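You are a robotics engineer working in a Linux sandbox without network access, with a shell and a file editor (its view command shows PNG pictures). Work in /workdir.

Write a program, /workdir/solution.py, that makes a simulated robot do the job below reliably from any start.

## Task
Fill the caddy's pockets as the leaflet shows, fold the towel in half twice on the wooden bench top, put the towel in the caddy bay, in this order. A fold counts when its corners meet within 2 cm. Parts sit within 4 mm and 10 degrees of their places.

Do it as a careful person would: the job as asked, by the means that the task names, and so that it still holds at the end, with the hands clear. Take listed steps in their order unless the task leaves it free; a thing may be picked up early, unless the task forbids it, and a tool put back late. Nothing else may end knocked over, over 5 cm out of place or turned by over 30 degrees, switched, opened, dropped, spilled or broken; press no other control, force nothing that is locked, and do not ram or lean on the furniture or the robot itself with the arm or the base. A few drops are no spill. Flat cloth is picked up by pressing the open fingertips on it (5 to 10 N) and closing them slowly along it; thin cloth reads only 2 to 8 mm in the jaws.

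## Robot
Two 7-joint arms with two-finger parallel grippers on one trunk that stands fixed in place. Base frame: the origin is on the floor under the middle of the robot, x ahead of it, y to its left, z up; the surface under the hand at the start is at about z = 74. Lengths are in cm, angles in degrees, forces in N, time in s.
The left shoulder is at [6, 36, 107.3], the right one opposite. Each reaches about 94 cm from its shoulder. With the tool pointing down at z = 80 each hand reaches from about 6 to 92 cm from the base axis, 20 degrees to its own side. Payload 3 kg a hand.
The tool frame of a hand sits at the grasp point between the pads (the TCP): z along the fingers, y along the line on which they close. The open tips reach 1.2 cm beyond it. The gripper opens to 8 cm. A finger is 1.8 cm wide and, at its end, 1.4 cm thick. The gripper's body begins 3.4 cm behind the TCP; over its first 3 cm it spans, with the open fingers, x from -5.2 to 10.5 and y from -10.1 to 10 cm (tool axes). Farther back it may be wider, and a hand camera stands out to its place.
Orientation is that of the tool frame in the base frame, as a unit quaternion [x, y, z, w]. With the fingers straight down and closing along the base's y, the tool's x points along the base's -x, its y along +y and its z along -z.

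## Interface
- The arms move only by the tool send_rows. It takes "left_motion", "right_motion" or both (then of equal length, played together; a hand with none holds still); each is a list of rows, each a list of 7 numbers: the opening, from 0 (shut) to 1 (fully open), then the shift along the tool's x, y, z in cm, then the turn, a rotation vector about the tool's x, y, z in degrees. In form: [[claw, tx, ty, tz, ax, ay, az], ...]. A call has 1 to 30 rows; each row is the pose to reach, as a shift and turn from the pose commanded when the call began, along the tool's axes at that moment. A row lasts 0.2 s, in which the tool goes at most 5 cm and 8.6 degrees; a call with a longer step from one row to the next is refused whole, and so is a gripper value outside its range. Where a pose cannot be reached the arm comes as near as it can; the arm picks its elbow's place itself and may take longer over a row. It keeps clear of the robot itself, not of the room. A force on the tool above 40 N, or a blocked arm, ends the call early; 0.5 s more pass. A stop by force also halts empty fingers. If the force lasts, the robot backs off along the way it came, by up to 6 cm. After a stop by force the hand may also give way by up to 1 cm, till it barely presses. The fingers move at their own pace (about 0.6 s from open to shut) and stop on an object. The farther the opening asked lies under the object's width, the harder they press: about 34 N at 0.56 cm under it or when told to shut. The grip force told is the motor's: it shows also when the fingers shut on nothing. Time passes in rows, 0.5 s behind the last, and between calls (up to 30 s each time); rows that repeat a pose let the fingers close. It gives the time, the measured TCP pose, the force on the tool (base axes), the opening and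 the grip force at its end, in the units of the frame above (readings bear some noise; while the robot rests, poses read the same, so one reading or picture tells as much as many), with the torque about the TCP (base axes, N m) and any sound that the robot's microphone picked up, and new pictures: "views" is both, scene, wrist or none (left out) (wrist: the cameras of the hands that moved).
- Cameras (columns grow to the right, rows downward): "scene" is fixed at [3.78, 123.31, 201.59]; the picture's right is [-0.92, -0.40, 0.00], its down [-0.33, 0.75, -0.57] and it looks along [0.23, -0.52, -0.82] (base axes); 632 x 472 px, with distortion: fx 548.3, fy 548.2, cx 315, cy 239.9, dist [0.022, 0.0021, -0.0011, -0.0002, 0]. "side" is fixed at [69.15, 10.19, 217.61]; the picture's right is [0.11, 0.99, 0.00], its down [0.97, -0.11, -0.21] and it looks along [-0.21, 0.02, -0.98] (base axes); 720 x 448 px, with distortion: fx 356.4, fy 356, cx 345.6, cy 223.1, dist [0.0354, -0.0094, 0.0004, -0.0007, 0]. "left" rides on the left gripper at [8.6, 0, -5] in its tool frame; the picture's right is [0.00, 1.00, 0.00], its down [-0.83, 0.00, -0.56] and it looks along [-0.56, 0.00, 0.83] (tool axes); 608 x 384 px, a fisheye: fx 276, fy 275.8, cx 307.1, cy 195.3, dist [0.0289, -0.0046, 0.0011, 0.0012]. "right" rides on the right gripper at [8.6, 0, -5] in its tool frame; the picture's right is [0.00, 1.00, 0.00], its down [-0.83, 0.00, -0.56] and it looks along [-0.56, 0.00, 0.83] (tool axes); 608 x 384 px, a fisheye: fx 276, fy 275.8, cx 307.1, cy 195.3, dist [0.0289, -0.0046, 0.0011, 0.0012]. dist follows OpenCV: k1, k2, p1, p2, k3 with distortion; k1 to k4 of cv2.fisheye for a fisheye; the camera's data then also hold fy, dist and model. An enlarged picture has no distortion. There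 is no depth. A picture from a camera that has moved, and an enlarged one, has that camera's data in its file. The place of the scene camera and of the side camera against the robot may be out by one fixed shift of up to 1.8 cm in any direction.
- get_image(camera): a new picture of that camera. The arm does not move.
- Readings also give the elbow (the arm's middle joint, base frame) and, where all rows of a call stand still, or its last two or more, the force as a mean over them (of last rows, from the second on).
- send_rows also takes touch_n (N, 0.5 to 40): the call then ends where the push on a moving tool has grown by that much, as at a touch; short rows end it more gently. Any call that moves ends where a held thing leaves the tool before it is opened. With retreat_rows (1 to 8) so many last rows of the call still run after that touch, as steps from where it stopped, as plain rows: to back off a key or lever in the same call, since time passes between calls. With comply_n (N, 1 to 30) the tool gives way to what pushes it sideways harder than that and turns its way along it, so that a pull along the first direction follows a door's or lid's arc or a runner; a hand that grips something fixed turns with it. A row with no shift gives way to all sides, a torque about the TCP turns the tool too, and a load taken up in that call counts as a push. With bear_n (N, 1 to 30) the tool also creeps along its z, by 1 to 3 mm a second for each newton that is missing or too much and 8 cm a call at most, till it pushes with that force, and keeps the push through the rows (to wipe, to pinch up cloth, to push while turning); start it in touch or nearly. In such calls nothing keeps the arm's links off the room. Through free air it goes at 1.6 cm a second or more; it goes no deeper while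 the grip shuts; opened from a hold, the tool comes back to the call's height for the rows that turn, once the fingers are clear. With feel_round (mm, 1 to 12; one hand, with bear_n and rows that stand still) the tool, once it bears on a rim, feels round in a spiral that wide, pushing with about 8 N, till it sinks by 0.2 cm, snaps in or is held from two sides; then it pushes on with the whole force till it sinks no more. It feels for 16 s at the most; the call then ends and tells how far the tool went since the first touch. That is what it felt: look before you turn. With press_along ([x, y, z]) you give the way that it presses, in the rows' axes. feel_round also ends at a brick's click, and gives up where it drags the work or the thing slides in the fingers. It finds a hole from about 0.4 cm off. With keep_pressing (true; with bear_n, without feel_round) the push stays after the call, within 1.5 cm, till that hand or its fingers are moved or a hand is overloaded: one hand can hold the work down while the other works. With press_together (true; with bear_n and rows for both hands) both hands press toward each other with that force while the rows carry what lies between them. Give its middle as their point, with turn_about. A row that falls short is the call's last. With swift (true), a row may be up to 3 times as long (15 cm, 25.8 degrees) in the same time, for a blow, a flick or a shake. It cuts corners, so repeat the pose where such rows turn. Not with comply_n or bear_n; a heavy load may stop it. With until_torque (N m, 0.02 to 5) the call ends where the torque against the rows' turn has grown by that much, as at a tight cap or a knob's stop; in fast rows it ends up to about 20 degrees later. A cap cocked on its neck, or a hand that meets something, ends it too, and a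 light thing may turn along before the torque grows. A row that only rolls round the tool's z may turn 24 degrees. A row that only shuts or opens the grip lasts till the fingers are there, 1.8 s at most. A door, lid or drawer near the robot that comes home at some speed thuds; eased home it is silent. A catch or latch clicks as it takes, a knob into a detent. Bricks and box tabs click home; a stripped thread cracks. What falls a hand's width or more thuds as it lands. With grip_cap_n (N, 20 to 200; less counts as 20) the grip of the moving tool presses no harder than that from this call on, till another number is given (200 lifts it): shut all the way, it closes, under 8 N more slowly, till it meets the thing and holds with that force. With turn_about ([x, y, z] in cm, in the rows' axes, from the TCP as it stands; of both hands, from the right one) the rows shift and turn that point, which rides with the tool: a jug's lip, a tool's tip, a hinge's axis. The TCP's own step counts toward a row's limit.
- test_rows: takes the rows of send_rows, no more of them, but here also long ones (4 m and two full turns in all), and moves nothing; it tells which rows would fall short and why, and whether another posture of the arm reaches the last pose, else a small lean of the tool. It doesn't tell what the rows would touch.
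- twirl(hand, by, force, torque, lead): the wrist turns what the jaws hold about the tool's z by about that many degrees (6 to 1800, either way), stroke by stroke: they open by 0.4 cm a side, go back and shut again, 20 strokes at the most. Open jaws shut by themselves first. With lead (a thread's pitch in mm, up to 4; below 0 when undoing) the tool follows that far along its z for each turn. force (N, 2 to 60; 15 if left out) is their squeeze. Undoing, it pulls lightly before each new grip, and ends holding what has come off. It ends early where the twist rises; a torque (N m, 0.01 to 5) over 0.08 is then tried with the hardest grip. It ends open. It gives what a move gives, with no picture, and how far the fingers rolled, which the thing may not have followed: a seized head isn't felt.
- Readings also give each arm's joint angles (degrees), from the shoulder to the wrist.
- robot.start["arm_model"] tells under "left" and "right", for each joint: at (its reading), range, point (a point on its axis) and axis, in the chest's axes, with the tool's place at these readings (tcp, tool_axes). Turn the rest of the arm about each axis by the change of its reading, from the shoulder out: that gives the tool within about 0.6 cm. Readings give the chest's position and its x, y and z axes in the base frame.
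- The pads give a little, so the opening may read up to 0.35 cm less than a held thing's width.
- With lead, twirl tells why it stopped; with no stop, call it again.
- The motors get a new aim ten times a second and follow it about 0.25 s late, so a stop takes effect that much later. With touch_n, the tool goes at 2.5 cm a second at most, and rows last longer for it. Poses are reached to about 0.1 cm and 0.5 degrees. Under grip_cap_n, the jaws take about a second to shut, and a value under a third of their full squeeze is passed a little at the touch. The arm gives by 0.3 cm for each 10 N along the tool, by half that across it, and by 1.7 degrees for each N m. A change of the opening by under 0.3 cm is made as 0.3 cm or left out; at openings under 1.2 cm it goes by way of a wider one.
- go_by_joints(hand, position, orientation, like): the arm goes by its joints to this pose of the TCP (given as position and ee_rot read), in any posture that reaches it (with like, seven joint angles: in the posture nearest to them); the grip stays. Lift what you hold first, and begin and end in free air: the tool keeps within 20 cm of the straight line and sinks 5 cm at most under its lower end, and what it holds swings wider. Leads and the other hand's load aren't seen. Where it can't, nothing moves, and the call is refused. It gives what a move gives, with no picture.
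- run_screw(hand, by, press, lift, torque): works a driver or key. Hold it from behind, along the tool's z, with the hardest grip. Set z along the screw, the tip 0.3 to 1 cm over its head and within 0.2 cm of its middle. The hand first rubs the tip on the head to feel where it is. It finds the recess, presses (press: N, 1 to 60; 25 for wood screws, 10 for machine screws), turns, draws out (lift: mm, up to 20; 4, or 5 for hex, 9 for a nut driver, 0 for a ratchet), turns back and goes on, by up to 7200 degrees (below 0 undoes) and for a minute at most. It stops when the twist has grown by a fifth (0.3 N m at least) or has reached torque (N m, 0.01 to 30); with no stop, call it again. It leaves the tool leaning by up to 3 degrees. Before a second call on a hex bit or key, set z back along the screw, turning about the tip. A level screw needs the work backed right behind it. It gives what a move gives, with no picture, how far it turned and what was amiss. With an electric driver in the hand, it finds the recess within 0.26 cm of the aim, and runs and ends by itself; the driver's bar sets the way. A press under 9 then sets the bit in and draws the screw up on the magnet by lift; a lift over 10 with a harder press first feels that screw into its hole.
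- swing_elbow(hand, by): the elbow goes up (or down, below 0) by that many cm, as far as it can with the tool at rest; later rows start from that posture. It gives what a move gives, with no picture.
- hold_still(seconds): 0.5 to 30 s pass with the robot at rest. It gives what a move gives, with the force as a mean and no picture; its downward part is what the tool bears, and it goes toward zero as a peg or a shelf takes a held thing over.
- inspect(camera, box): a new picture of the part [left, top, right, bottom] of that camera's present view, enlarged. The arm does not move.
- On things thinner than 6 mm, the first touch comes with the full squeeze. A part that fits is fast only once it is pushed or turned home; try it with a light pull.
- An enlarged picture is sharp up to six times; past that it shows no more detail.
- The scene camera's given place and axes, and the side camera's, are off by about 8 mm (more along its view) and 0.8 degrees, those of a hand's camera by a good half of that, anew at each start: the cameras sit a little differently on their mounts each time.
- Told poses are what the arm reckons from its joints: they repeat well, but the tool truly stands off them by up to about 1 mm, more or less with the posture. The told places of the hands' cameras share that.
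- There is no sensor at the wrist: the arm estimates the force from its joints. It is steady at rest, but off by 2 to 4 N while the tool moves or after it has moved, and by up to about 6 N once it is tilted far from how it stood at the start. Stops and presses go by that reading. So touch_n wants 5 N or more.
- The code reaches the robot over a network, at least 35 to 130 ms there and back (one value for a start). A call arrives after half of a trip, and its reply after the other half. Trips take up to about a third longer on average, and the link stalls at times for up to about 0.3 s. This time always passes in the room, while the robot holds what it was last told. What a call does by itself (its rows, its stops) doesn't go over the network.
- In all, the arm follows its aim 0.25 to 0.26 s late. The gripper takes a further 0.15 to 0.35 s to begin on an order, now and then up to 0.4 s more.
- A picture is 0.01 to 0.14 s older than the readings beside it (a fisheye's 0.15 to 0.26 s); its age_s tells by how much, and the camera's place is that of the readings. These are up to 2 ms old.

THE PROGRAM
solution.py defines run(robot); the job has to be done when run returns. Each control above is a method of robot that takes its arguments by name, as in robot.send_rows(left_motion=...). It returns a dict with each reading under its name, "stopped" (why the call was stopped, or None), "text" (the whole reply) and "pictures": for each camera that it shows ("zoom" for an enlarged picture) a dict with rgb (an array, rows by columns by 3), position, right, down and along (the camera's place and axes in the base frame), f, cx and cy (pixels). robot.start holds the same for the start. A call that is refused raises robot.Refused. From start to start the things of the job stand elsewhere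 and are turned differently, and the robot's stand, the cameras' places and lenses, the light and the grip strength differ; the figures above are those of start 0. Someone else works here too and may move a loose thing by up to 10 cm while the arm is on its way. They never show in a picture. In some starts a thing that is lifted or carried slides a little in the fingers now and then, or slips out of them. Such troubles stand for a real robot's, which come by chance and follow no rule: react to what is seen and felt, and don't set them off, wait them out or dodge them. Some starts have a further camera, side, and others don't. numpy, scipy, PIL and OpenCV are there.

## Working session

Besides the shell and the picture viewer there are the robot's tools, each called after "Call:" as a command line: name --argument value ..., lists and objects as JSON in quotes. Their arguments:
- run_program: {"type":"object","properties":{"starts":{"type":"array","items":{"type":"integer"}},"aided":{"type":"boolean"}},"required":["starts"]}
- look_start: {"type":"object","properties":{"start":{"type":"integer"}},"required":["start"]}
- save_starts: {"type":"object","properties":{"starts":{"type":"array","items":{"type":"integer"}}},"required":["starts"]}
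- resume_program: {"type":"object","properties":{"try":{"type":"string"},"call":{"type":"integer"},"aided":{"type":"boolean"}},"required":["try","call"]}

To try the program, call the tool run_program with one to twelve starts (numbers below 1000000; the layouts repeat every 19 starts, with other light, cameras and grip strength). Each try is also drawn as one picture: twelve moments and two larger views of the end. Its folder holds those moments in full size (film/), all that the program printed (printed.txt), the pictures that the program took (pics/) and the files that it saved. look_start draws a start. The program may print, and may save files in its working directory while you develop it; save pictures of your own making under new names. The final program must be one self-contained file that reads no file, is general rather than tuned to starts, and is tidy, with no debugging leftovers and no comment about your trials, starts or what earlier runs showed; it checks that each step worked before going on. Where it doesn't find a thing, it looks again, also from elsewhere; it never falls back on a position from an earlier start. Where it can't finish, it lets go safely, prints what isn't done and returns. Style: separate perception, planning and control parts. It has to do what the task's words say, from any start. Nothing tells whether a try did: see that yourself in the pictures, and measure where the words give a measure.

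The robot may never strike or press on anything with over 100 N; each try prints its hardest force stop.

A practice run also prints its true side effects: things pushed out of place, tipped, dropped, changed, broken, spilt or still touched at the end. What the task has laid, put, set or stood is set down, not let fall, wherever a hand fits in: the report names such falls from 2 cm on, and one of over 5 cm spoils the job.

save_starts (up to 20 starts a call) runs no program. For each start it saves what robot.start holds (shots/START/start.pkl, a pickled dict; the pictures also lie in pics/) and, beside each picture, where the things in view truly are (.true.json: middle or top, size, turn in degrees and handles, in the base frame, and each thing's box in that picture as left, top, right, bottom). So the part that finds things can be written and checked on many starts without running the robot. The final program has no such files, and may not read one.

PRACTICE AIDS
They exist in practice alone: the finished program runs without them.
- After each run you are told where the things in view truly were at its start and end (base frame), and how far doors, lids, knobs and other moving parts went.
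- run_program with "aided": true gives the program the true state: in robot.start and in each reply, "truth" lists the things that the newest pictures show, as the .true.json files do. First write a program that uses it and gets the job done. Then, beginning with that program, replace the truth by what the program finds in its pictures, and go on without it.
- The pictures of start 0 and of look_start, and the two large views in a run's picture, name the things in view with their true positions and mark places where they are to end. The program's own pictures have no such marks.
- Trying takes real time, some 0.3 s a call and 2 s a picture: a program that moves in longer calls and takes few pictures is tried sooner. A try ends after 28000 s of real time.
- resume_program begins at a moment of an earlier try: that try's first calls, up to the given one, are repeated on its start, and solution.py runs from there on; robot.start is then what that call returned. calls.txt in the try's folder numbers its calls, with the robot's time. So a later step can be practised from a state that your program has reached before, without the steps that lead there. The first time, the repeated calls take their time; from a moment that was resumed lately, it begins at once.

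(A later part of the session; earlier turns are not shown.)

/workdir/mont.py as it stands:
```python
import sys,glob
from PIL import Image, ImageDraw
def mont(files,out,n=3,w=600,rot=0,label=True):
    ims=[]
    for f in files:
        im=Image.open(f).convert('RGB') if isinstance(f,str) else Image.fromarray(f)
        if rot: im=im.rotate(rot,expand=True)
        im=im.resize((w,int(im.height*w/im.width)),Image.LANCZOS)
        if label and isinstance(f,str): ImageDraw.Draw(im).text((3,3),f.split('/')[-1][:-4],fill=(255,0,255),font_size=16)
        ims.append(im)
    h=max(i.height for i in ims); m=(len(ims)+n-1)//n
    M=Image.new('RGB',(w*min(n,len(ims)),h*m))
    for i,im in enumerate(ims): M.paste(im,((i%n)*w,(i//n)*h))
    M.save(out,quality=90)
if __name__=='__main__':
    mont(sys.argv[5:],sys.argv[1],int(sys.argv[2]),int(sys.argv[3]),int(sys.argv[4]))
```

```bash
cd /workdir && cat src/h_towel.py
```

```text
# ======================================================================================
# Control: looking at the towel and handling it
# ======================================================================================

class Cloth:
    """The hands' ways with the towel. Places are told from the bench's near edge and the caddy's left wall."""

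    def __init__(self, arms, scene):
        self.arms, self.scene, self.sweeper = arms, scene, {}
        self.relief = self.wall = None
        self.edges = []         # the bench's edge, as each view showed it

    # ---- looking

    @property
    def edge(self):
        return np.median(self.edges)

    def view_from(self, target, yaw, slant, distance):
        self.arms.go('left', self.raised('left', 18), viewpoint('left', target, yaw, slant, distance), opening=OPEN)
        return self.arms.look('left')

    def prepare(self):
        """Calibrate the left camera on the caddy, and map what stands around the towel."""
        arms, scene, views = self.arms, self.scene, []
        arms.go('right', self.raised('right', 22), PARKING['right'])
        for spot, *angles in (((0, 38, 0), 0, 20, 42), ((0, 6, 0), 20, 20, 38), ((0, 2, 2), -70, 35, 32),
                              ((2, 2, 2), -170, 12, 32), ((0, 45, 0), -110, 20, 40)):
            views.append(self.view_from(scene.caddy(spot), *angles))
            if len(views) == 1:
                balance_colours(views[0])
        scene.move_caddy(calibrate(views[:4], scene.caddy, scene.parts, inertia=60))
        scene.leaflet = find_leaflet(views, scene.caddy) or scene.leaflet
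        map_benches(views, scene)
        towel = ndimage.binary_dilation(sum(find_towel([view], scene.caddy).mask for view in views[::4]), iterations=12)
        scene.clutter &= sample(np.float32(towel), cells_at(GROUND)) < 0.5
        self.note_caddy(scene.caddy)
        self.edges = find_bench_edge(views, self.wall + 5, self.wall + 45)
        if not self.edges:
            raise Stuck("the bench's edge was not found")
        LOG('prepared', np.round(self.edges, 1), scene.caddy, arms.mounts['left'].error, 'leaflet', scene.leaflet, 'wall', self.wall)  # DEV

    def note_caddy(self, pose):
        self.scene.move_caddy(pose)
        self.relief = Relief(self.scene, clutter_height=4.2)
        self.wall = pose(np.array([(-15.3, 14.2, 0), (15.3, 14.2, 0)]))[:, 1].max()

    def check_caddy(self):
        """Look whether the caddy is still where it was."""
        view = self.view_from(self.scene.caddy((0, 2, 0)), 0, 20, 38)
        caddy, share = refit_caddy([view], self.scene.caddy, self.scene.parts)
        if share < 0.3:
            caddy, share = refit_caddy([view], spot_caddy(view) or caddy, self.scene.parts, WIDE_SEARCH)
        LOG('caddy', caddy.p - self.scene.caddy.p, round(share, 2))  # DEV
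        if share >= 0.3:
            self.note_caddy(caddy)

    def see(self, hand, height=0.0):
        view = self.arms.look(hand)
        outline = find_towel([view], self.scene.caddy, height)
        SHOW(self.arms, view, outline)  # DEV
        return outline

    def survey(self, y=22, yaws=(0, -90), height=0.0):
        """The towel's outline as the left camera shows it from some sides."""
        if self.arms.reply['time_s'] > getattr(self, 'cap', 1e9): raise Stuck('time cap')  # DEV
        views = [self.view_from(self.spot(16.5, y, 0), yaw, 18, 42) for yaw in yaws]
        self.edges += find_bench_edge(views, self.wall + 5, self.wall + 45)
        outline = find_towel(views, self.scene.caddy, height)
        SHOW(self.arms, views[0], outline)  # DEV
        return outline

    def find(self):
        """The towel's outline, wherever it lies on the bench or in the bay."""
        for y in (22, -10, 50, -35):
            outline = self.survey(y)
            if outline.area > 60:
                return outline
        raise Stuck('the towel was not found')

    # ---- handling

    def spot(self, x, y, height):
        return vec(self.edge + x, self.wall + y, TABLE + height)

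    def holds(self, *hands):
        return all(self.arms.openings[hand] == 0 and 0.06 < self.arms.width(hand) < 2.0 for hand in hands)

    def moved(self, hand, shift):
        """A hand's pose after a shift, as upright as may be."""
        pose = self.arms.pose(hand)
        return cloth_pose(hand, pose.p + shift, yaw_and_lean(hand, pose)[0])

    def raised(self, hand, height):
        pose = self.arms.pose(hand)
        return self.moved(hand, Z * (TABLE + height - pose.p[2])) if pose.p[2] < TABLE + height else pose

    def lead(self, *stations, **options):
        """Lead the hands through stations, each a pose per hand. Tells whether they got there and still hold the cloth."""
        hands = stations[0]
        return (self.arms.follow({hand: [Step(station[hand]) for station in stations] for hand in hands}, **options)
                and self.holds(*hands))

    def carry(self, hand, *poses, **options):
        return self.lead(*[{hand: pose} for pose in poses], **options)

    def stretch(self, point, span, step, most):
        """Move the left hand away from the right one, at a point, till the cloth pulls. Returns their distance, or 0."""
        slack = self.arms.force('right')
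        tr = []  # DEV
        while span < most and (self.arms.force('right') - slack)[1] < 2.5:
            span += step
            if not (self.carry('left', abreast(point, span)['left']) and self.holds('right')):
                return 0.0
            tr.append((round(float(span), 1), round(float((self.arms.force('right') - slack)[1]), 1)))  # DEV
        LOG('stretched', tr[-3:], len(tr), self.arms.width('left'), self.arms.width('right'))  # DEV
        return span - 0.8 * step

    def hover(self, pinch):
        """Bring open jaws over their place, by way of a safe height."""
        above = cloth_pose(pinch.hand, pinch.point(lift=14), pinch.yaw)
        return self.arms.follow({pinch.hand: [Step(self.raised(pinch.hand, 14)), Step(above, pinch.opening)]})

    def sweep(self, *pinches, press=7):
        """Press the finger tips down and close them along the cloth. Tells whether each hand has got it."""
        arms = self.arms
        self.sweeper.update({p.hand: np.sign(p.turn[:, 1] @ p.way) for p in pinches})
        if not (arms.follow({p.hand: [Step(p.pose(lift=5), p.opening), Step(p.pose(lift=1.4))] for p in pinches}, speed=3)
                and arms.follow({p.hand: [Step(p.pose())] for p in pinches}, speed=0.6)):
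            return False
        if not arms.follow({p.hand: [Step(rows=3), Step(p.pose(closed=1), 0.0, rows=10), Step()] for p in pinches}, bear_n=press):
            arms.follow({p.hand: [Step(opening=0.0), Step(rows=2)] for p in pinches})
        LOG('sweep', *[f'{p.hand} {p.edge[:2]} yaw {p.yaw:.0f} lean {angle_between(p.turn[:, 2], -Z):.0f} w{arms.width(p.hand)}' for p in pinches])  # DEV
        return self.holds(*[p.hand for p in pinches])

    def release(self, *hands, toward=None):
        """Open the jaws with one finger standing still, and lift the hands off.

        The cloth falls flat toward the other finger: the one that swept it in, or that on a given side.
        """
        paths = {}
        for hand in hands:
            way = unit(self.arms.pose(hand).R[:, 1] * (1, 1, 0))
            way = way * (self.sweeper.get(hand, 1) if toward is None else np.sign(way @ toward))
            way = way * (self.arms.openings[hand] == 0)
            paths[hand] = [Step(self.moved(hand, 2.5 * way), 5.0, rows=4), Step(rows=2), Step(self.moved(hand, 3 * way + 9 * Z))]
        if not self.arms.follow(paths, speed=2.2):
            self.arms.follow({hand: [Step(opening=5.0), Step(self.raised(hand, 10))] for hand in hands}, speed=2.2)

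    def slide(self, start, goal):
        """Press the left hand's open finger tips on the cloth and slide it. Both places are given by a point and a yaw."""
        arms = self.arms

        def on(place, height):
            return cloth_pose('left', at_height(place[0], TIP + height), place[1])

        if (arms.follow({'left': [Step(self.raised('left', 14)), Step(on(start, 10), 7.0), Step(on(start, 2))]})
                and arms.go('left', on(start, 0.5), speed=0.6) and arms.follow({'left': [Step(rows=4)]}, bear_n=6)):
            arms.follow({'left': [Step(on(goal, arms.pose('left').p[2] - TABLE - TIP)), Step()]}, speed=1.0, spin=4, bear_n=6)
        arms.go('left', self.raised('left', 10), speed=2)

    def withdraw(self, hand):
        """Take an empty hand out of the way; where it is hemmed in, by its joints."""
        aside = cloth_pose(hand, self.spot(10, 52 if hand == 'left' else -46, 28))
        if self.arms.go(hand, self.raised(hand, 16), aside) and not self.arms.is_wound_up(hand):
            return
        LOG('by joints', hand, self.arms.reply[f'{hand}_joint angles'])  # DEV
        inward = unit((SHOULDERS[hand] - self.arms.pose(hand).p) * (1, 1, 0))
        self.arms.go(hand, self.arms.pose(hand).shifted(4 * inward + 6 * Z), self.moved(hand, 4 * inward + 16 * Z))
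        if not (self.arms.go_by_joints(hand, aside) or self.arms.go(hand, aside)):
            raise Stuck(f'the {hand} arm is blocked')

    def put_down(self):
        """End with empty hands, the right one out of the way. What they still hold is trailed onto the bench."""
        arms = self.arms
        holder = next((hand for hand in HANDS if self.holds(hand)), None)
        if holder and arms.pose(holder).p[0] < self.edge + 8:
            arms.follow({hand: [Step(self.moved(hand, 8 * X + 6 * Z))] for hand in HANDS if self.holds(hand)}, speed=3)
        other = 'left' if holder == 'right' else 'right'
        for hand in HANDS:
            if hand != holder and arms.openings[hand] == 0:
                self.release(hand)
        self.withdraw(other)
        if holder:
            LOG('put down', holder)  # DEV
            path = ((15, 10, 44), (20, 35, 4)) if holder == 'left' else ((14, 8, 40), (10, 8, 5))
            arms.go(holder, self.raised(holder, 14), *[cloth_pose(holder, self.spot(*point)) for point in path], speed=3)
            self.release(holder)
        if holder == 'right':
            self.withdraw('right')
        LOG('joints', *[arms.reply[f'{hand}_joint angles'][:4] for hand in HANDS])  # DEV
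        if arms.is_wound_up('left'):
            self.withdraw('left')


# ======================================================================================
# The job, second step: the towel is spread out
# ======================================================================================

# The path of the hands that lay the towel down: distance from the bench's near edge, height and roll.
LAYING_PATH = ((7.5, 30, 0), (-1.5, 27, 12), (-1.5, 15, 12), (11.5, 7, 0), (27.5, 2, 0))


class Spreading:
    """Hangs the towel from two corners and draws it onto the bench, until these share a long edge."""

    def __init__(self, cloth):
        self.cloth, self.arms, self.missed = cloth, cloth.arms, []

    def misses(self, corner):
        return sum(np.linalg.norm(corner.tip - spot) < 3 for spot in self.missed)

    def doubt(self, corner):
        """How unpromising a corner is to pinch, with the misses so far."""
        return corner.doubt + 0.8 * self.misses(corner)

    def take(self, hand, corners):
        """Pinch and lift the first of some corners that the hand can get at. Tells whether it holds."""
        cloth = self.cloth
        for corner in corners:
            step = 0.6 if self.misses(corner) % 2 else 0.2
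            pinch = corner_pinch(hand, corner, cloth.relief, step)
            if pinch and cloth.hover(pinch):
                closer = cloth.see(hand).nearest(corner.tip, 2.5)
                pinch = closer and corner_pinch(hand, closer, cloth.relief, step) or pinch
                if cloth.sweep(pinch) and cloth.carry(hand, cloth.raised(hand, 7), speed=2):
                    return True
                self.missed.append(corner.tip)
                cloth.release(hand)
                return False
        return False

    def take_top_layer(self, outline):
        """Gather a ridge inside the outline with the left hand, and lift it. Tells whether it holds."""
        cloth = self.cloth
        points = (at_height(point, cloth.scene.height_under([point]) - TABLE + 0.4) for point in outline.inner_points())
        pinches = (ridge_pinch('left', point, way, -45) for point in points for way in (X, Y))
        pinch = next((pinch for pinch in pinches if pinch.fits(cloth.relief)), None)
        if pinch and cloth.hover(pinch):
            if cloth.sweep(pinch, press=5) and cloth.carry('left', cloth.raised('left', 7), speed=2):
                return True
            cloth.release('left')
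        return False

    def locate_tip(self, hand, holder, swing):
        """Let the towel hang from one hand before the other one's camera. Returns where its lowest tip is, or None."""
        arms, cloth = self.arms, self.cloth
        top = cloth.spot(14, min(-4, 20 - cloth.wall), TIP_HEIGHT + 42)
        lookout = sideways(hand, at_height(top, TIP_HEIGHT + 5), -62, 20)
        lookout = lookout.shifted(-20 * unit(lookout.R[:, 2] * (1, 1, 0)))

        def look(aside):
            arms.follow({hand: [Step(lookout @ Pose(aside * Y), OPEN), Step(rows=2)]})
            view = arms.look(hand)
            TIPSHOW(arms, view, spot_tips(view, top))  # DEV
            return view

        if not cloth.carry(holder, cloth.raised(holder, 54), sideways(holder, top, -55, swing), speed=3.5):
            return None
        arms.go(hand, cloth_pose(hand, lookout.p + 8 * X), opening=OPEN)     # from a stretched arm, the shoulder doesn't wind up
        lowest = min([spot[2] for spot in spot_tips(look(0), top)], default=0)
        top = top - Z * max(lowest - TABLE - TIP_HEIGHT, 0)
        if not cloth.carry(holder, sideways(holder, top, -55, swing), speed=2):
            return None
        return find_tip([look(aside) for aside in (0, 9, -9)], top)

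    def take_tip(self, hand, tip):
        """Clamp a hanging tip from below. Tells whether the hand holds it."""
        arms, pose = self.arms, sideways(hand, tip, -100, 20)
        if arms.go(hand, pose @ Pose((4, 0, -10))) and arms.go(hand, pose @ Pose((4, 0, 0)), pose, speed=2):
            arms.follow({hand: [Step(opening=0.0, rows=5), Step(rows=2)]})
        TIPSHOW(arms, arms.look(hand), [tip])  # DEV
        LOG('took', hand, arms.width(hand), 'length %.1f' % max(np.linalg.norm(tip - arms.pose(h).p) for h in HANDS), min((np.round(pose.inv()(c), 1).tolist() for c in TOWEL(arms)), key=np.linalg.norm) if TOWEL(arms) is not None else '')  # DEV
        if self.cloth.holds(hand):
            return True
        arms.follow({hand: [Step(opening=OPEN, rows=2), Step(pose @ Pose((4, 0, 0))), Step(pose @ Pose((4, 0, -12)))]}, speed=3)
        return False

    def hang_by_diagonal(self):
        """Pass the towel from hand to hand by its lowest tip, until they hold opposite corners. Tells whether they do."""
< truncated lines 283-302 >
...l and draw it over the near edge onto the bench. Returns how far the hands are apart, or 0.

        By its diagonal, the towel is laid with its right tip over the bay.
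        """
        arms, cloth, start = self.arms, self.cloth, self.cloth.spot(8.5, 0, 34)
        span = np.clip(np.linalg.norm(arms.pose('left').p - arms.pose('right').p) - 2, 23, 42)
        if not cloth.lead({hand: cloth.raised(hand, 12) for hand in HANDS}, abreast(start, span), speed=4):
            return 0.0
        span = cloth.stretch(start, span, 1.2, 45)
        if span < 28:
            return 0.0
        y = 38 - span if span > DIAGONAL else 22 - span / 2
        *in_the_air, touching, end = (abreast(cloth.spot(x, y, height), span, roll) for x, height, roll in LAYING_PATH)
        end = {hand: pose.shifted(Z * max(cloth.relief.lift_needed(pose(hand_points(0))) - 0.4, 3 * (pose.p[1] < cloth.wall)))
               for hand, pose in end.items()}
        cloth.lead(*in_the_air, speed=3.5)
        return span * (cloth.holds(*HANDS) and cloth.lead(touching, end, speed=2.5))

    def change_to_long_edge(self):
        """From the laid diagonal, move the left hand to the corner that shares a long edge with the right hand's.

        Tells whether it holds that corner; it doesn't try while that half of the towel lies underneath.
        """
        cloth = self.cloth
        cloth.release('left', toward=X)
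        outline = cloth.survey(22, yaws=(-90,))
        partners = sorted((corner for corner in outline.corners if leads_to(outline, corner, self.arms.pose('right').p)), key=self.doubt)
        LOG('choice', partners)  # DEV
        return any(self.take('left', partners) for _ in range(2))

    def lay_out(self):
        """Lay the towel out from both hands. If they hold its diagonal, go on with a long edge."""
        span = self.lay()
        if span > DIAGONAL:
            span = self.change_to_long_edge() and self.lay()
        if span:
            self.cloth.release(*HANDS, toward=X)
        elif not self.cloth.holds('left'):
            self.cloth.release('right', toward=X)

    def takeable(self, edge):
        return all(self.misses(corner) < 2 and corner_pinch(hand, corner, self.cloth.relief)
                   for hand, corner in zip(HANDS, (edge.left, edge.right)))

    def draw_nearer(self, edge):
        """Slide the flat towel's right end toward the right arm, until its near edge lies along the bench's."""
        def place(corner, along):
            return corner + 6 * along + 8 * np.cross(along, Z), heading(along) - 180

        goal = self.cloth.spot(-0.2, min(edge.right.tip[1] - self.cloth.wall, 2.5), 0)
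        LOG('DRAW', edge.right, edge.left)  # DEV
        self.cloth.slide(place(edge.right.tip, edge.along), place(goal, Y))

    def run(self, lay_again=False):
        """Spread the towel out and return the pinches for its first fold."""
        cloth, lays, draws = self.cloth, 0, 0
        for count in range(1, 26):
            outline = cloth.find()
            edge = None if lay_again else flat_edge(outline)
            pinches = edge and edge.midline_pinches(cloth.relief)
            if pinches:
                return pinches
            draws = draws + 1 if edge and draws < 2 else 0
            if draws:
                self.draw_nearer(edge)
                continue
            edge = next(filter(self.takeable, long_edges(outline)), None)
            LOG('round', self.arms.reply['time_s'], edge and (edge.left, edge.right), len(long_edges(outline)))  # DEV
            lays = lays + 1 if edge and lays < 3 and not is_folded(outline) else 0
            if lays:
                if self.take('right', [edge.right]) and self.take('left', [edge.left]):
                    self.lay_out()
                elif cloth.holds('right'):
                    cloth.release('right')
            else:
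                corners = [] if is_folded(outline) or count % 5 == 0 else sorted(outline.corners, key=self.doubt)
                if (self.take('left', corners) or self.take_top_layer(outline)) and self.hang_by_diagonal():
                    self.missed = []
                    self.lay_out()
            cloth.put_down()
            lay_again = False
        raise Stuck('the towel could not be spread out')


# ======================================================================================
# The job, last steps: the towel is folded twice and laid in the bay
# ======================================================================================

class Folding:
    """Each fold is made by lifting the towel along the fold's line and drawing it over the bench's near edge."""

    def __init__(self, cloth):
        self.cloth, self.arms = cloth, cloth.arms

    def measure(self, y, near, height):
        outline = self.cloth.survey(y, height=height)
        sheet = Sheet(outline, near) if outline.area > 100 else None
        REL(self.arms, f'{sheet} area {outline.area:.0f}')  # DEV
        return sheet

    def fold_lengthwise(self, pinches):
        """Make the first fold with both hands. Tells whether the towel was laid down."""
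        arms, cloth = self.arms, self.cloth
        if not (all(cloth.hover(pinch) for pinch in pinches) and cloth.sweep(*pinches)):
            cloth.release(*HANDS)
            return False
        span = np.linalg.norm(arms.pose('left').p - arms.pose('right').p)
        y = 21.5 - span / 2

        def at(x, height):
            return abreast(cloth.spot(x, y, height), span)

        if not cloth.lead({hand: cloth.raised(hand, 8) for hand in HANDS}, at(10, 18), speed=3):
            return False
        cloth.lead(at(-2.5, 18), at(-3, 7), speed=2.5)
        if not (cloth.holds(*HANDS) and cloth.lead(at(1.5, 3.5), at(13.5, 3.2), at(17.5, 2.2), speed=2)):
            return False
        cloth.release(*HANDS, toward=X)
        return True

    def fold_across(self, strip):
        """Make the second fold with the left hand. Tells whether the towel was laid down.

        A first pinch on the crease raises both layers into a tent, whose faces the jaws then clamp nearer the middle.
        """
        arms, cloth = self.arms, self.cloth
        crease = strip.outline.closest_point(strip.spot(0, 1))
        crease = strip.middle + strip.across * ((crease - strip.middle) @ strip.across)
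        pinch = ridge_pinch('left', crease - 0.1 * strip.across, -strip.along, 0)
        if not (pinch.fits(cloth.relief) and cloth.hover(pinch) and cloth.sweep(pinch)
                and cloth.carry('left', cloth.raised('left', 5.5), speed=1.0)):
            cloth.release('left')
            return False

        def astride(height):
            return cloth_pose('left', at_height(crease - 4.4 * strip.across, height), pinch.yaw)

        arms.follow({'left': [Step(opening=OPEN, rows=5), Step()]})
        arms.go('left', cloth.raised('left', 7), astride(7), astride(TIP + 0.4), speed=1.2)
        arms.follow({'left': [Step(opening=0.0, rows=8), Step()]})
        LOG('clamped', arms.width('left'))  # DEV

        def over(x, height, yaw=-90, roll=0):
            return cloth_pose('left', cloth.spot(x, 31, height), yaw, roll=roll)

        if not (cloth.holds('left')
                and cloth.carry('left', cloth.raised('left', 21), over(6.5, 21, -45), over(-2.5, 21), speed=2, spin=5)
                and cloth.carry('left', over(-2.5, 13), over(7.5, 5), over(16.5, 3.3, roll=22), over(21.5, 2.4, roll=22), speed=2)):
            return False
        cloth.release('left', toward=X)
        return True

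    def flatten(self, packet, side):
        """Press down the packet's corners, which lie at its spot(side, side). Returns how far they still stand up."""
        arms, cloth = self.arms, self.cloth
        corner, outward = packet.spot(side, side), side * unit(packet.along + packet.across)
        top = cloth.scene.height_under([corner]) - TABLE + 0.5

        def at(inside, height):
            return cloth_pose('left', at_height(corner - inside * outward, TIP + top + height), -45)

        if cloth.relief.clearance(at(0.7, 0)(hand_points(0))) > 0.2:
            if (arms.go('left', cloth.raised('left', 14), at(4, 10), at(4, 2.5), opening=0.0)
                    and arms.go('left', at(3.5, 1.1), at(0.7, 0.6), speed=0.8)):
                arms.follow({'left': [Step(rows=16)]}, bear_n=7)
            arms.follow({'left': [Step(cloth.raised('left', 6)), Step(cloth.raised('left', 14), OPEN)]}, speed=2)
        view = cloth.view_from(corner, heading(outward), 56, 27)
        REL(self.arms, f'pressed {rise_at(corner, view, cloth.scene.caddy, top):.2f}')  # DEV
        return rise_at(corner, view, cloth.scene.caddy, top)

    def jut_out(self, packet):
        """Slide the packet till its open end juts out over the bench's near edge. Returns it as it then lies, or None."""
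        cloth, length = self.cloth, packet.size[0]

        def place(spine, along):
            return spine - 7.5 * along, heading(along) + 90

        for _ in range(3):
            start, goal = packet.spot(1, 0), cloth.spot(length - OVERHANG, 34.5, 0)
            cloth.slide(place(start, packet.along), place(goal + 0.4 * unit(goal - start), X))
            packet = self.measure(30, X, 0.5)
            LOG('jut', packet and round(cloth.edge + length - packet.spot(1, 0)[0], 2), round(cloth.edge, 2))  # DEV
            if not packet or (abs(cloth.edge + length - OVERHANG - packet.spot(1, 0)[0]) < 0.5 and abs(heading(packet.along)) < 5):
                return packet
        return None

    def scoop(self, y):
        """Pass one finger under what juts out from the bench at y, and clamp it by its faces. Tells whether the hand holds it."""
        arms, cloth = self.arms, self.cloth

        def at(x, height, opening=OPEN, **lean):
            return scoop_pose(vec(cloth.edge + x, y, TABLE + height), opening, **lean)

        way_in = [cloth_pose('left', vec(cloth.edge + 14, y, TABLE + 18), 90), at(9.5, 14, tilt=0, pitch=25), at(1.5, 8, pitch=25), at(-3.7, 2)]
        under = arms.go('left', cloth.raised('left', 18), *way_in, opening=OPEN, speed=3, spin=6)
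        under = under and arms.go('left', at(-3.7, -1.3), at(-0.6, -3.6), speed=1.2)
        if under and arms.follow({'left': [Step(at(-0.6, -2.4, 7.0), 7.0, rows=3), Step(at(-0.9, -0.5, 4.0), 4.0, rows=5), Step(),
                                           Step(at(-0.4, 0.5, 0.4), 0.0, rows=7), Step(rows=2)]}) and cloth.holds('left'):
            LOG('scooped', arms.width('left'), arms.reply['left_joint angles'])  # DEV
            hang = cloth_pose('left', vec(cloth.edge + 12, y, TABLE + 24), 90, SCOOP_PITCH)
            arms.look('left'); REL(arms, 'clamp')  # DEV
            return cloth.carry('left', at(-0.2, 4, 0.4, pitch=20), at(4, 10, 0.4, pitch=25), at(12, 22, 0.4, tilt=0, pitch=25), hang, speed=2, spin=5)
        arms.set_jaws('left', OPEN)
        arms.go('left', *[pose for pose in way_in[::-1] if pose.p[2] > arms.pose('left').p[2]], speed=2, spin=6)
        return False

    def stow(self, packet):
        """Lift the packet by its open end and draw it over the caddy's near wall into the bay. Tells whether it was laid there."""
        cloth, caddy = self.cloth, self.cloth.scene.caddy
        packet = self.jut_out(packet)
        if not (packet and self.scoop(packet.spot(-0.8, -SCOOP_ASIDE)[1])):
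            return False
        cloth.arms.look('left'); REL(cloth.arms, 'hang')  # DEV

        def over(x, height, roll=0):
            return cloth_pose('left', caddy((x, 4.5 - SCOOP_ASIDE * PACKET[1] / 2, height)), heading(caddy.R[:, 0]) - 90, SCOOP_PITCH, roll)

        if not (cloth.carry('left', over(-12, 24), over(-19, 24), speed=2.5, spin=6)
                and not (cloth.arms.look('left') and REL(cloth.arms, 'turned'))  # DEV
                and cloth.carry('left', over(-19, 16), over(-9, 9.5), over(3, 6.5, 12), over(5.5, 3.2, 12), speed=2)):
            return False
        cloth.arms.look('left'); REL(cloth.arms, 'down')  # DEV
        cloth.release('left', toward=X)
        return True


class TowelWork:
    """Folds the towel and lays it in the bay. What turns out untidy is spread out and done again, with less strictness."""

    def __init__(self, cloth):
        self.cloth, self.spreading, self.folding = cloth, Spreading(cloth), Folding(cloth)
        self.leniency = 1.0

    def neat_strip(self):
        """The towel, if it lies neatly folded once; else None."""
        strip = self.folding.measure(22, Y, 0.15)
        return strip if strip and is_neat_strip(strip, self.leniency) else None

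    def is_neat(self, packet, notch):
        return packet is not None and packet.is_like(PACKET, 0.7 * self.leniency, notch * self.leniency)

    def lies_low(self, packet, side):
        return self.folding.flatten(packet, side) < 0.85 * self.leniency ** 2

    def fold_once(self):
        """Returns the strip that the first fold makes of the towel, or None."""
        for misses in range(3):
            pinches = self.spreading.run(lay_again=misses == 2)
            LOG('SPREAD', self.cloth.arms.reply['time_s']); NAME(self.cloth.arms); pinches = HOOK('flat', self, pinches) or pinches  # DEV
            laid = self.folding.fold_lengthwise(pinches)
            self.cloth.put_down()
            if laid:
                return self.neat_strip()
        return None

    def fold_again(self, strip):
        """Returns the packet that the second fold makes of a strip, or None."""
        for _ in range(3):
            laid = self.folding.fold_across(strip)
            self.cloth.put_down()
            if laid:
                packet = self.folding.measure(30, X, 0.5)
                HOOK('bench', self, packet)  # DEV
                return packet if self.is_neat(packet, 1.3) and self.lies_low(packet, -1) else None
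            strip = self.neat_strip()
            if not strip:
                break
        return None

    def stow(self, packet):
        """Tells whether a packet was laid in the bay and is still neat."""
        for _ in range(3):
            self.cloth.check_caddy()
            laid = self.folding.stow(packet)
            self.cloth.put_down()
            if laid:
                self.cloth.check_caddy()
                packet = self.folding.measure(-10, X, 1.1)
                HOOK('bay', self, packet)  # DEV
                return self.is_neat(packet, 1.4) and lies_in_bay(packet, self.cloth.scene.caddy) and self.lies_low(packet, 1)
            packet = self.folding.measure(30, X, 0.5)
            if not self.is_neat(packet, 1.4):
                break
        return False

    def run(self):
        """Tells whether the towel lies folded in the bay in the end."""
        for self.leniency in (1.0, 1.0, 1.1, 1.2, 1.4, 1.7):
            strip = self.fold_once()
            packet = strip and self.fold_again(strip)
            if packet and self.stow(packet):
                return True
            LOG('REDO')  # DEV
            self.cloth.check_caddy()
        return False
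```

```bash
cd /workdir && python mont.py v/m.png 3 608 0 runs/103_start1071/pics/003_right.png runs/103_start1071/pics/006_right.png runs/103_start1071/pics/008_right.png runs/103_start1071/pics/011_right.png runs/103_start1071/pics/013_right.png runs/103_start1075/pics/006_right.png; cat dev.py | head -40; grep -n "motor" runs/103_start1071/log.txt | head -20
```

```text
import glob
for f in sorted(glob.glob('/workdir/src/*.py')): exec(compile(open(f).read(),f,'exec'))
from mont import mont
KN={'spare servo':SERVO,'grease pot':POT,'fuse case':FUSES,'spare motor':MOTOR,'purple cell':CELL,'battery pack':BATTERY}
def mk(d,h,m): return View(d['pictures'][h],m,Pose(d[h+'_position'],Rotation.from_quat(d[h+'_ee_rot']).as_matrix()),d[h+'_width'])
def draw(v,items,k=1,col=(0,255,255)):
    im=cv2.resize(v.raw,None,fx=k,fy=k,interpolation=cv2.INTER_CUBIC)
    for solids,pose in items:
        for s in solids:
            o=outline(s,pose,v,.15)
            if o is not None:
                for u in o[1]: cv2.circle(im,tuple(np.round((u+.5)*k-.5).astype(int)),0,col,-1)
    return im
def load(n,h='right',run='029'):
    D=pickle.load(open(f'runs/{run}_start{n}/data.pkl','rb')); m=Mount(); V=[mk(d,h,m) for d in D]; balance_colours(V[0])
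    for v in V: v.refresh()
    T=list({(t['name'],tuple(t['centre'])):t for d in D for t in d['truth'] if 'centre' in t}.values())
    return V,T,calibrate(V,spot_caddy(V[0]))
NS=(19,20,21,22,23,24,25,27,28,29,31,33)
def compare(parts,T):
    o=[]
    for p in parts:
        c=p.pose((p.kind.corners.min(0)+p.kind.corners.max(0))/2); t=min((t for t in T if KN.get(t['name']) is p.kind),key=lambda t:np.linalg.norm(c-t['centre']))
        o.append(f"{p.kind.name[:4]} e{np.linalg.norm(c-t['centre']):.2f} q{p.quality:.2f}"+(f" T{p.tilt:.0f}/{t['tilt']}" if t['tilt'] or p.tilt>1 else '')+(f" y{wrap(heading(p.pose.R[:,0])-t['yaw']):.0f}" if not p.kind.round else ''))
    return '; '.join(o)
def load_scene(n):
    V,T,caddy=load(n); sc=Scene(caddy,find_board(V,caddy),find_leaflet(V,caddy)); return V,T,sc
NK={k.name:k for k in KN.values()}
def saved_scene(n):
    c,b,l,bare,cl,ps=pickle.load(open(f'v/p{n}.pkl','rb')); return Scene(c,b,l,bare,cl,[Part(NK[k],p,s) for k,p,s in ps])
71:    motor [ 63.25 -58.26  76.6 ] T0 y44 q0.44 
72:[482] plan motor HOME grip 0.07 take 0.70 leave 0.32 <[0.  0.  4.1] yaw 180.0 z [ 0.  0. -1.]> w 3.6 open 4.6 
75:[490] FAILED motor
83:    motor [ 62.95 -57.98  76.6 ] T0 y53 q0.43 
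84:[537] plan motor HOME grip 0.07 take 0.70 leave 0.31 <[0.  0.  4.1] yaw 180.0 z [ 0.  0. -1.]> w 3.6 open 4.6 
87:[544] FAILED motor
95:    motor [ 63.   -58.06  76.6 ] T0 y64 q0.44 
96:[584] plan motor HOME grip 0.07 take 0.70 leave 0.31 <[0.  0.  4.1] yaw 180.0 z [ 0.  0. -1.]> w 3.6 open 4.6 
99:[597] FAILED motor
107:    motor [ 62.85 -57.98  76.6 ] T0 y104 q0.44 
108:[643] plan motor HOME grip 0.07 take 0.44 leave 0.31 <[0.  0.  4.1] yaw 180.0 z [ 0.  0. -1.]> w 3.6 open 5.4 
111:[648] FAILED motor
119:    motor [ 62.88 -57.69  76.6 ] T0 y126 q0.44 
120:[686] plan motor HOME grip 0.07 take 0.70 leave 0.31 <[0.  0.  4.1] yaw 180.0 z [ 0.  0. -1.]> w 3.6 open 4.6 
123:[697] FAILED motor
131:    motor [ 63.09 -57.99  76.6 ] T0 y96 q0.43 
132:[735] plan motor HOME grip 0.07 take 0.70 leave 0.31 <[0.  0.  4.1] yaw 180.0 z [ 0.  0. -1.]> w 3.6 open 4.6 
135:[747] FAILED motor
143:    motor [ 62.99 -57.95  76.6 ] T0 y73 q0.44 
144:[782] plan motor HOME grip 0.07 take 0.70 leave 0.31 <[0.  0.  4.1] yaw 180.0 z [ 0.  0. -1.]> w 3.6 open 4.6 
```

View /workdir/v/m.png

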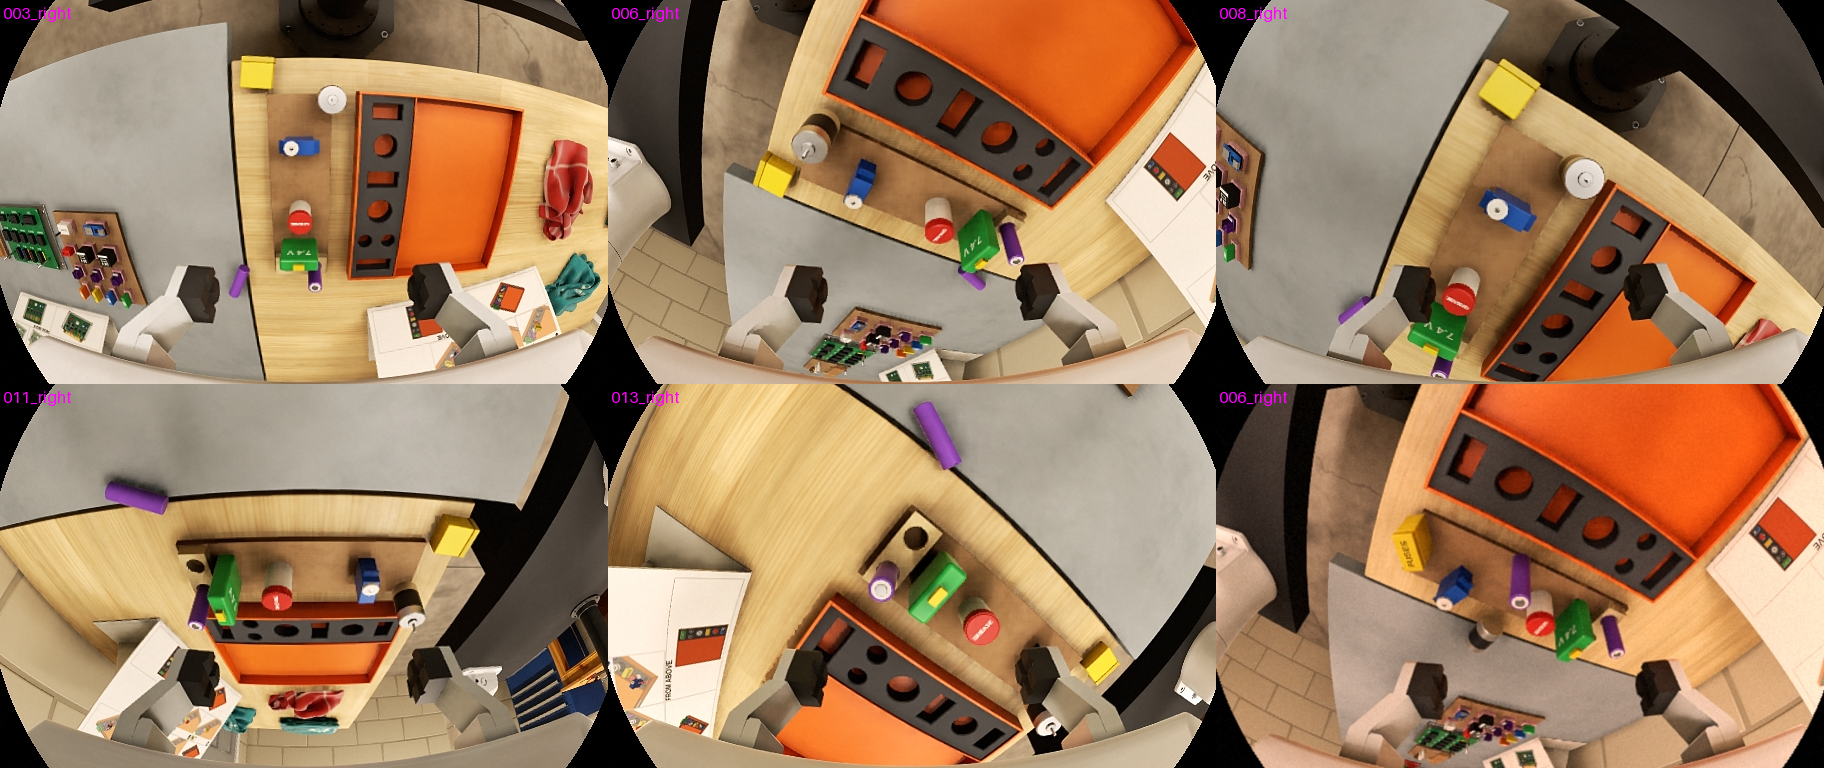

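```bash
cd /workdir && ls runs/103_start1071 | head -30; ls runs | sed 's/_start.*//' | sort | uniq -c | tail -30; sed -n 1,12p runs/103_start1071/log.txt | cut -c1-200; cat runs/103_start1071/printed.txt | head; ls runs/103_start1071/pics | grep -c true
```

```text
calls.txt
film
film.png
log.txt
o00.png
o01.png
o02.png
o03.png
o04.png
o05.png
o06.png
o07.png
o08.png
o09.png
o10.png
o11.png
o12.png
o13.png
o14.png
o15.png
o16.png
o17.png
o18.png
o19.png
o20.png
o21.png
o22.png
o23.png
o24.png
o25.png
      1 074
      1 075
      1 076
      1 077
      1 078
      1 079
      1 080
      1 081
      1 082
      1 083
      1 084
      1 085
      1 086
      1 087
      1 088
      1 089
     12 090
      1 091
      1 092
      1 093
     12 094
      5 095
     12 096
      1 097
      7 098
     12 099
     12 100
     12 101
     12 102
     12 103
[108] survey <[50.66  9.13 74.  ] yaw -0.3 z [0. 0. 1.]> mount [-0.22 -0.   -0.56 -0.01  0.    0.01] 
    battery pack [ 59.19 -13.38  78.4 ] T0 y-90 q0.82  
    cell [ 67.68 -24.66  75.03] T90 y65 q0.87  
    cell [ 63.01 -10.96  78.55] T0 y106 q0.51  
    fuse case [ 32.51 -18.68  75.13] T90 y-96 q0.72  
    grease pot [ 53.13 -13.13  77.6 ] T0 y-13 q0.56  
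    servo [ 42.71 -13.06  76.95] T0 y-90 q0.59 
[131] plan battery pack HOME grip 0.39 take 0.41 leave 0.27 <[0. 0. 5.] yaw -90.0 z [ 0.  0. -1.]> w 5.6 open 7.4 
    take <[ 59.19 -13.38  80.1 ] yaw 179.6 z [-0. -0. -1.]> leave <[63.   -0.95 79.6 ] yaw 179.7 z [ 0. -0. -1.]> drop 0.0
[140] hover [-0.19  0.12  0.  ] turn 0.5 q0.90 | err [-0.1   0.13  0.  ] T0.0/0 y-0.9
[148] gripped 5.59 of 5.6 off [ 0.02 -0.   -0.04] [-0.44 -1.    0.46]
[156]    fits [(np.float64(0.61), [-0.08, 0.12, 0.05], np.float64(0.0)), (np.float64(0.57), [-0.08, 0.12, 0.05], np.float64(0.0)), (np.float64(0.52), [-0.08, 0.12, 0.04], np.float64(0.4))]
Not done: the motor is not in its pocket.
0
```

```bash
cd /workdir && grep -h -i "motor" runs/103_start*/log.txt runs/102_start*/log.txt | grep -E "^    motor|examined|placed" | cut -c1-120 | awk '{print}' | sort | uniq | sed -E 's/<\[.*//' | head -150
```

```text
    motor [ 42.39 -14.66  77.7 ] T0 y13 q0.51  
    motor [ 47.05 -15.68  77.7 ] T0 y-58 q0.65  
    motor [ 47.49 -10.35  77.7 ] T0 y117 q0.62  
    motor [ 47.59 -13.36  77.7 ] T0 y-11 q0.45  
    motor [ 47.6  -23.87  77.7 ] T0 y50 q0.66  
    motor [ 47.66 -13.16  77.7 ] T0 y-179 q0.56  
    motor [ 47.69 -13.19  77.7 ] T0 y160 q0.63  
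    motor [ 49.64 -22.84  75.8 ] T90 y-5 q0.58  
    motor [ 52.32 -22.95  75.78] T90 y-3 q0.59  
    motor [ 52.36 -22.98  75.79] T90 y-2 q0.58  
    motor [ 52.38 -22.98  75.79] T90 y-3 q0.59  
    motor [ 53.02 -10.79  77.2 ] T0 y-78 q0.54 home 
    motor [ 53.08 -10.79  77.2 ] T0 y-81 q0.56 home 
    motor [ 55.2  -31.11  76.6 ] T0 y23 q0.35 
    motor [ 56.81 -36.47  76.6 ] T0 y74 q0.38  
    motor [ 56.88 -32.02  76.6 ] T0 y30 q0.43  
    motor [ 57.65 -33.62  76.6 ] T0 y-65 q0.49  
    motor [ 58.6  -31.64  76.6 ] T0 y-25 q0.36 
    motor [ 59.41 -32.61  76.6 ] T0 y42 q0.37  
    motor [ 60.   -36.08  76.6 ] T0 y67 q0.40  
    motor [ 60.12 -35.8   76.6 ] T0 y46 q0.55  
    motor [ 60.14 -48.22  79.67] T13 y20 q0.36  
    motor [ 61.7  -55.46  77.11] T54 y50 q0.42  
    motor [ 62.08 -50.29  78.2 ] T180 y127 q0.61 
    motor [ 62.33 -56.44  78.2 ] T180 y-170 q0.56  
    motor [ 62.34 -50.34  78.2 ] T180 y129 q0.67  
    motor [ 62.34 -56.57  78.2 ] T180 y128 q0.58  
    motor [ 62.7  -57.54  76.6 ] T0 y-37 q0.43 
    motor [ 62.73 -51.41  77.31] T9 y14 q0.44 
    motor [ 62.78 -58.11  76.6 ] T0 y-31 q0.43 
    motor [ 62.81 -50.83  76.5 ] T41 y13 q0.56  
    motor [ 62.81 -51.37  77.29] T10 y-15 q0.43  
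    motor [ 62.84 -57.87  76.6 ] T0 y7 q0.42 
    motor [ 62.85 -57.98  76.6 ] T0 y104 q0.44 
    motor [ 62.88 -57.69  76.6 ] T0 y126 q0.44 
    motor [ 62.89 -57.8   76.6 ] T0 y60 q0.44 
    motor [ 62.89 -57.85  76.6 ] T0 y39 q0.43 
    motor [ 62.95 -57.98  76.6 ] T0 y53 q0.43 
    motor [ 62.95 -58.05  76.6 ] T0 y11 q0.41 
    motor [ 62.99 -57.95  76.6 ] T0 y73 q0.44 
    motor [ 63.   -58.06  76.6 ] T0 y64 q0.44 
    motor [ 63.   -58.23  76.6 ] T0 y73 q0.45 
    motor [ 63.01 -57.99  76.6 ] T0 y-5 q0.43 
    motor [ 63.09 -57.99  76.6 ] T0 y96 q0.43 
    motor [ 63.15 -51.55  76.6 ] T0 y-71 q0.44  
    motor [ 63.15 -58.48  76.6 ] T0 y41 q0.45 
    motor [ 63.2  -58.13  76.6 ] T0 y12 q0.43 
    motor [ 63.22 -58.26  76.6 ] T0 y-46 q0.38 
    motor [ 63.25 -58.26  76.6 ] T0 y44 q0.44 
    motor [ 63.26 -51.4   75.81] T50 y25 q0.52  
    motor [ 63.27 -58.53  76.6 ] T0 y-42 q0.45 
    motor [ 63.32 -58.3   76.6 ] T0 y-74 q0.44 
    motor [ 63.45 -58.25  76.6 ] T0 y-22 q0.42  
    motor [ 63.57 -58.42  76.6 ] T0 y14 q0.40 
    motor [ 63.62 -51.68  76.6 ] T0 y-151 q0.47  
    motor [ 64.1  -35.41  76.6 ] T0 y-45 q0.42 
    motor [47.62 -3.2  77.7 ] T0 y70 q0.70  
    motor [47.67 -3.16 77.7 ] T0 y72 q0.73  
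    motor [47.78 -3.22 77.7 ] T0 y174 q0.55  
    motor [52.94 -1.07 77.2 ] T0 y-126 q0.42 home 
    motor [52.95 -0.98 77.2 ] T0 y-88 q0.51 home 
    motor [52.97  9.1  77.2 ] T0 y-89 q0.49 home 
    motor [52.97 -0.78 77.2 ] T0 y-90 q0.50 home 
    motor [52.98 -0.8  77.2 ] T0 y-77 q0.49 home 
    motor [52.98 -0.81 77.2 ] T0 y-83 q0.52 home 
    motor [52.99 -1.02 77.2 ] T0 y-87 q0.50 home 
    motor [53.04 -0.93 77.2 ] T0 y-85 q0.55 home 
    motor [53.06 -0.96 77.2 ] T0 y-85 q0.55 home 
    motor [53.08 -1.12 77.2 ] T0 y-86 q0.51 home 
    motor [53.09 -0.78 77.2 ] T0 y-91 q0.44 home 
    motor [53.18 -1.04 77.2 ] T0 y-110 q0.41 home 
    motor [53.18 -1.07 77.2 ] T0 y-77 q0.47 home 
    motor [53.21  9.19 77.2 ] T0 y-85 q0.51 home 
    motor [53.33  9.08 77.2 ] T0 y-86 q0.42 home 
[1142] examined motor [ 62.74 -57.35  78.2 ] T180 q0.61 
[1273] placed motor [0.03 0.55 0.  ] q0.11 | err [-7.13 27.53  0.6 ] T0.0/0 y138.0
[1530] examined motor [ 56.88 -36.51  76.6 ] T0 q0.41 
[1632] examined motor [ 62.42 -50.34  77.59] T55 q0.21 
[1685] examined motor [ 63.21 -51.02  75.8 ] T90 q0.29 
[1736] examined motor [ 62.66 -51.48  75.79] T90 q0.38 
[1757] examined motor [ 56.87 -36.73  76.6 ] T0 q0.38 
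[1877] examined motor [ 62.67 -51.06  77.69] T7 q0.35 
[2051] examined motor [ 59.02 -32.21  76.6 ] T0 q0.40 
[2097] examined motor [ 62.65 -57.04  77.6 ] T13 q0.30 
[2166] examined motor [ 62.45 -56.92  77.93] T8 q0.24 
[2540] examined motor [ 60.14 -36.33  76.6 ] T0 q0.38 
[3265] examined motor [ 57.63 -34.01  76.6 ] T0 q0.35 
[327] placed motor [-0.1  -0.09  0.  ] q0.47 | err [-0.22 -0.07 -0.  ] T0.0/0 y-2.8
[3570] examined motor [ 55.2  -31.44  76.6 ] T0 q0.39 
[376] placed motor [-0.07 -0.04  0.  ] q0.50 | err [-0.1  -0.34 -0.  ] T0.0/0 y39.6
[4004] examined motor [ 49.62 -31.85  76.31] T0 q0.43 
[404] placed motor [-0.05  0.01  0.  ] q0.49 | err [-0.16 -0.25 -0.  ] T0.0/0 y3.1
[4213] examined motor [ 49.12 -31.98  76.6 ] T0 q0.35 
[423] placed motor [ 0.01 -0.    0.  ] q0.48 | err [-0.17 -0.13  0.  ] T0.0/0 y-22.0
[427] placed motor [-0.03 -0.1   0.  ] q0.46 | err [-0.01 -0.11  0.  ] T0.0/0 y160.1
[448] placed motor [ 0.01 -0.04  0.  ] q0.46 | err [-0.07 -0.06 -0.  ] T0.0/0 y32.0
[472] examined motor [ 49.6  -22.81  75.8 ] T90 q0.64 
[500] placed motor [-0.07 -0.08  0.  ] q0.48 | err [-0.04 -0.17  0.  ] T0.0/0 y74.8
[550] examined motor [ 46.12 -29.47  76.6 ] T0 q0.47 
[553] examined motor [ 58.38 -31.52  76.6 ] T0 q0.39 
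[603] placed motor [-0.1   0.07  0.  ] q0.14 | err [-0.1  -0.13  0.  ] T0.0/0 y-121.2
[665] placed motor [-0.11 -0.03  0.  ] q0.47 | err [ 0.11 -0.26 -0.  ] T0.0/0 y-4.8
[688] placed motor [-0.15 -0.01  0.  ] q0.43 | err [ 0.04 -0.05  0.  ] T0.0/0 y-4.2
[964] examined motor [ 63.01 -51.04  76.6 ] T0 q0.23 
```

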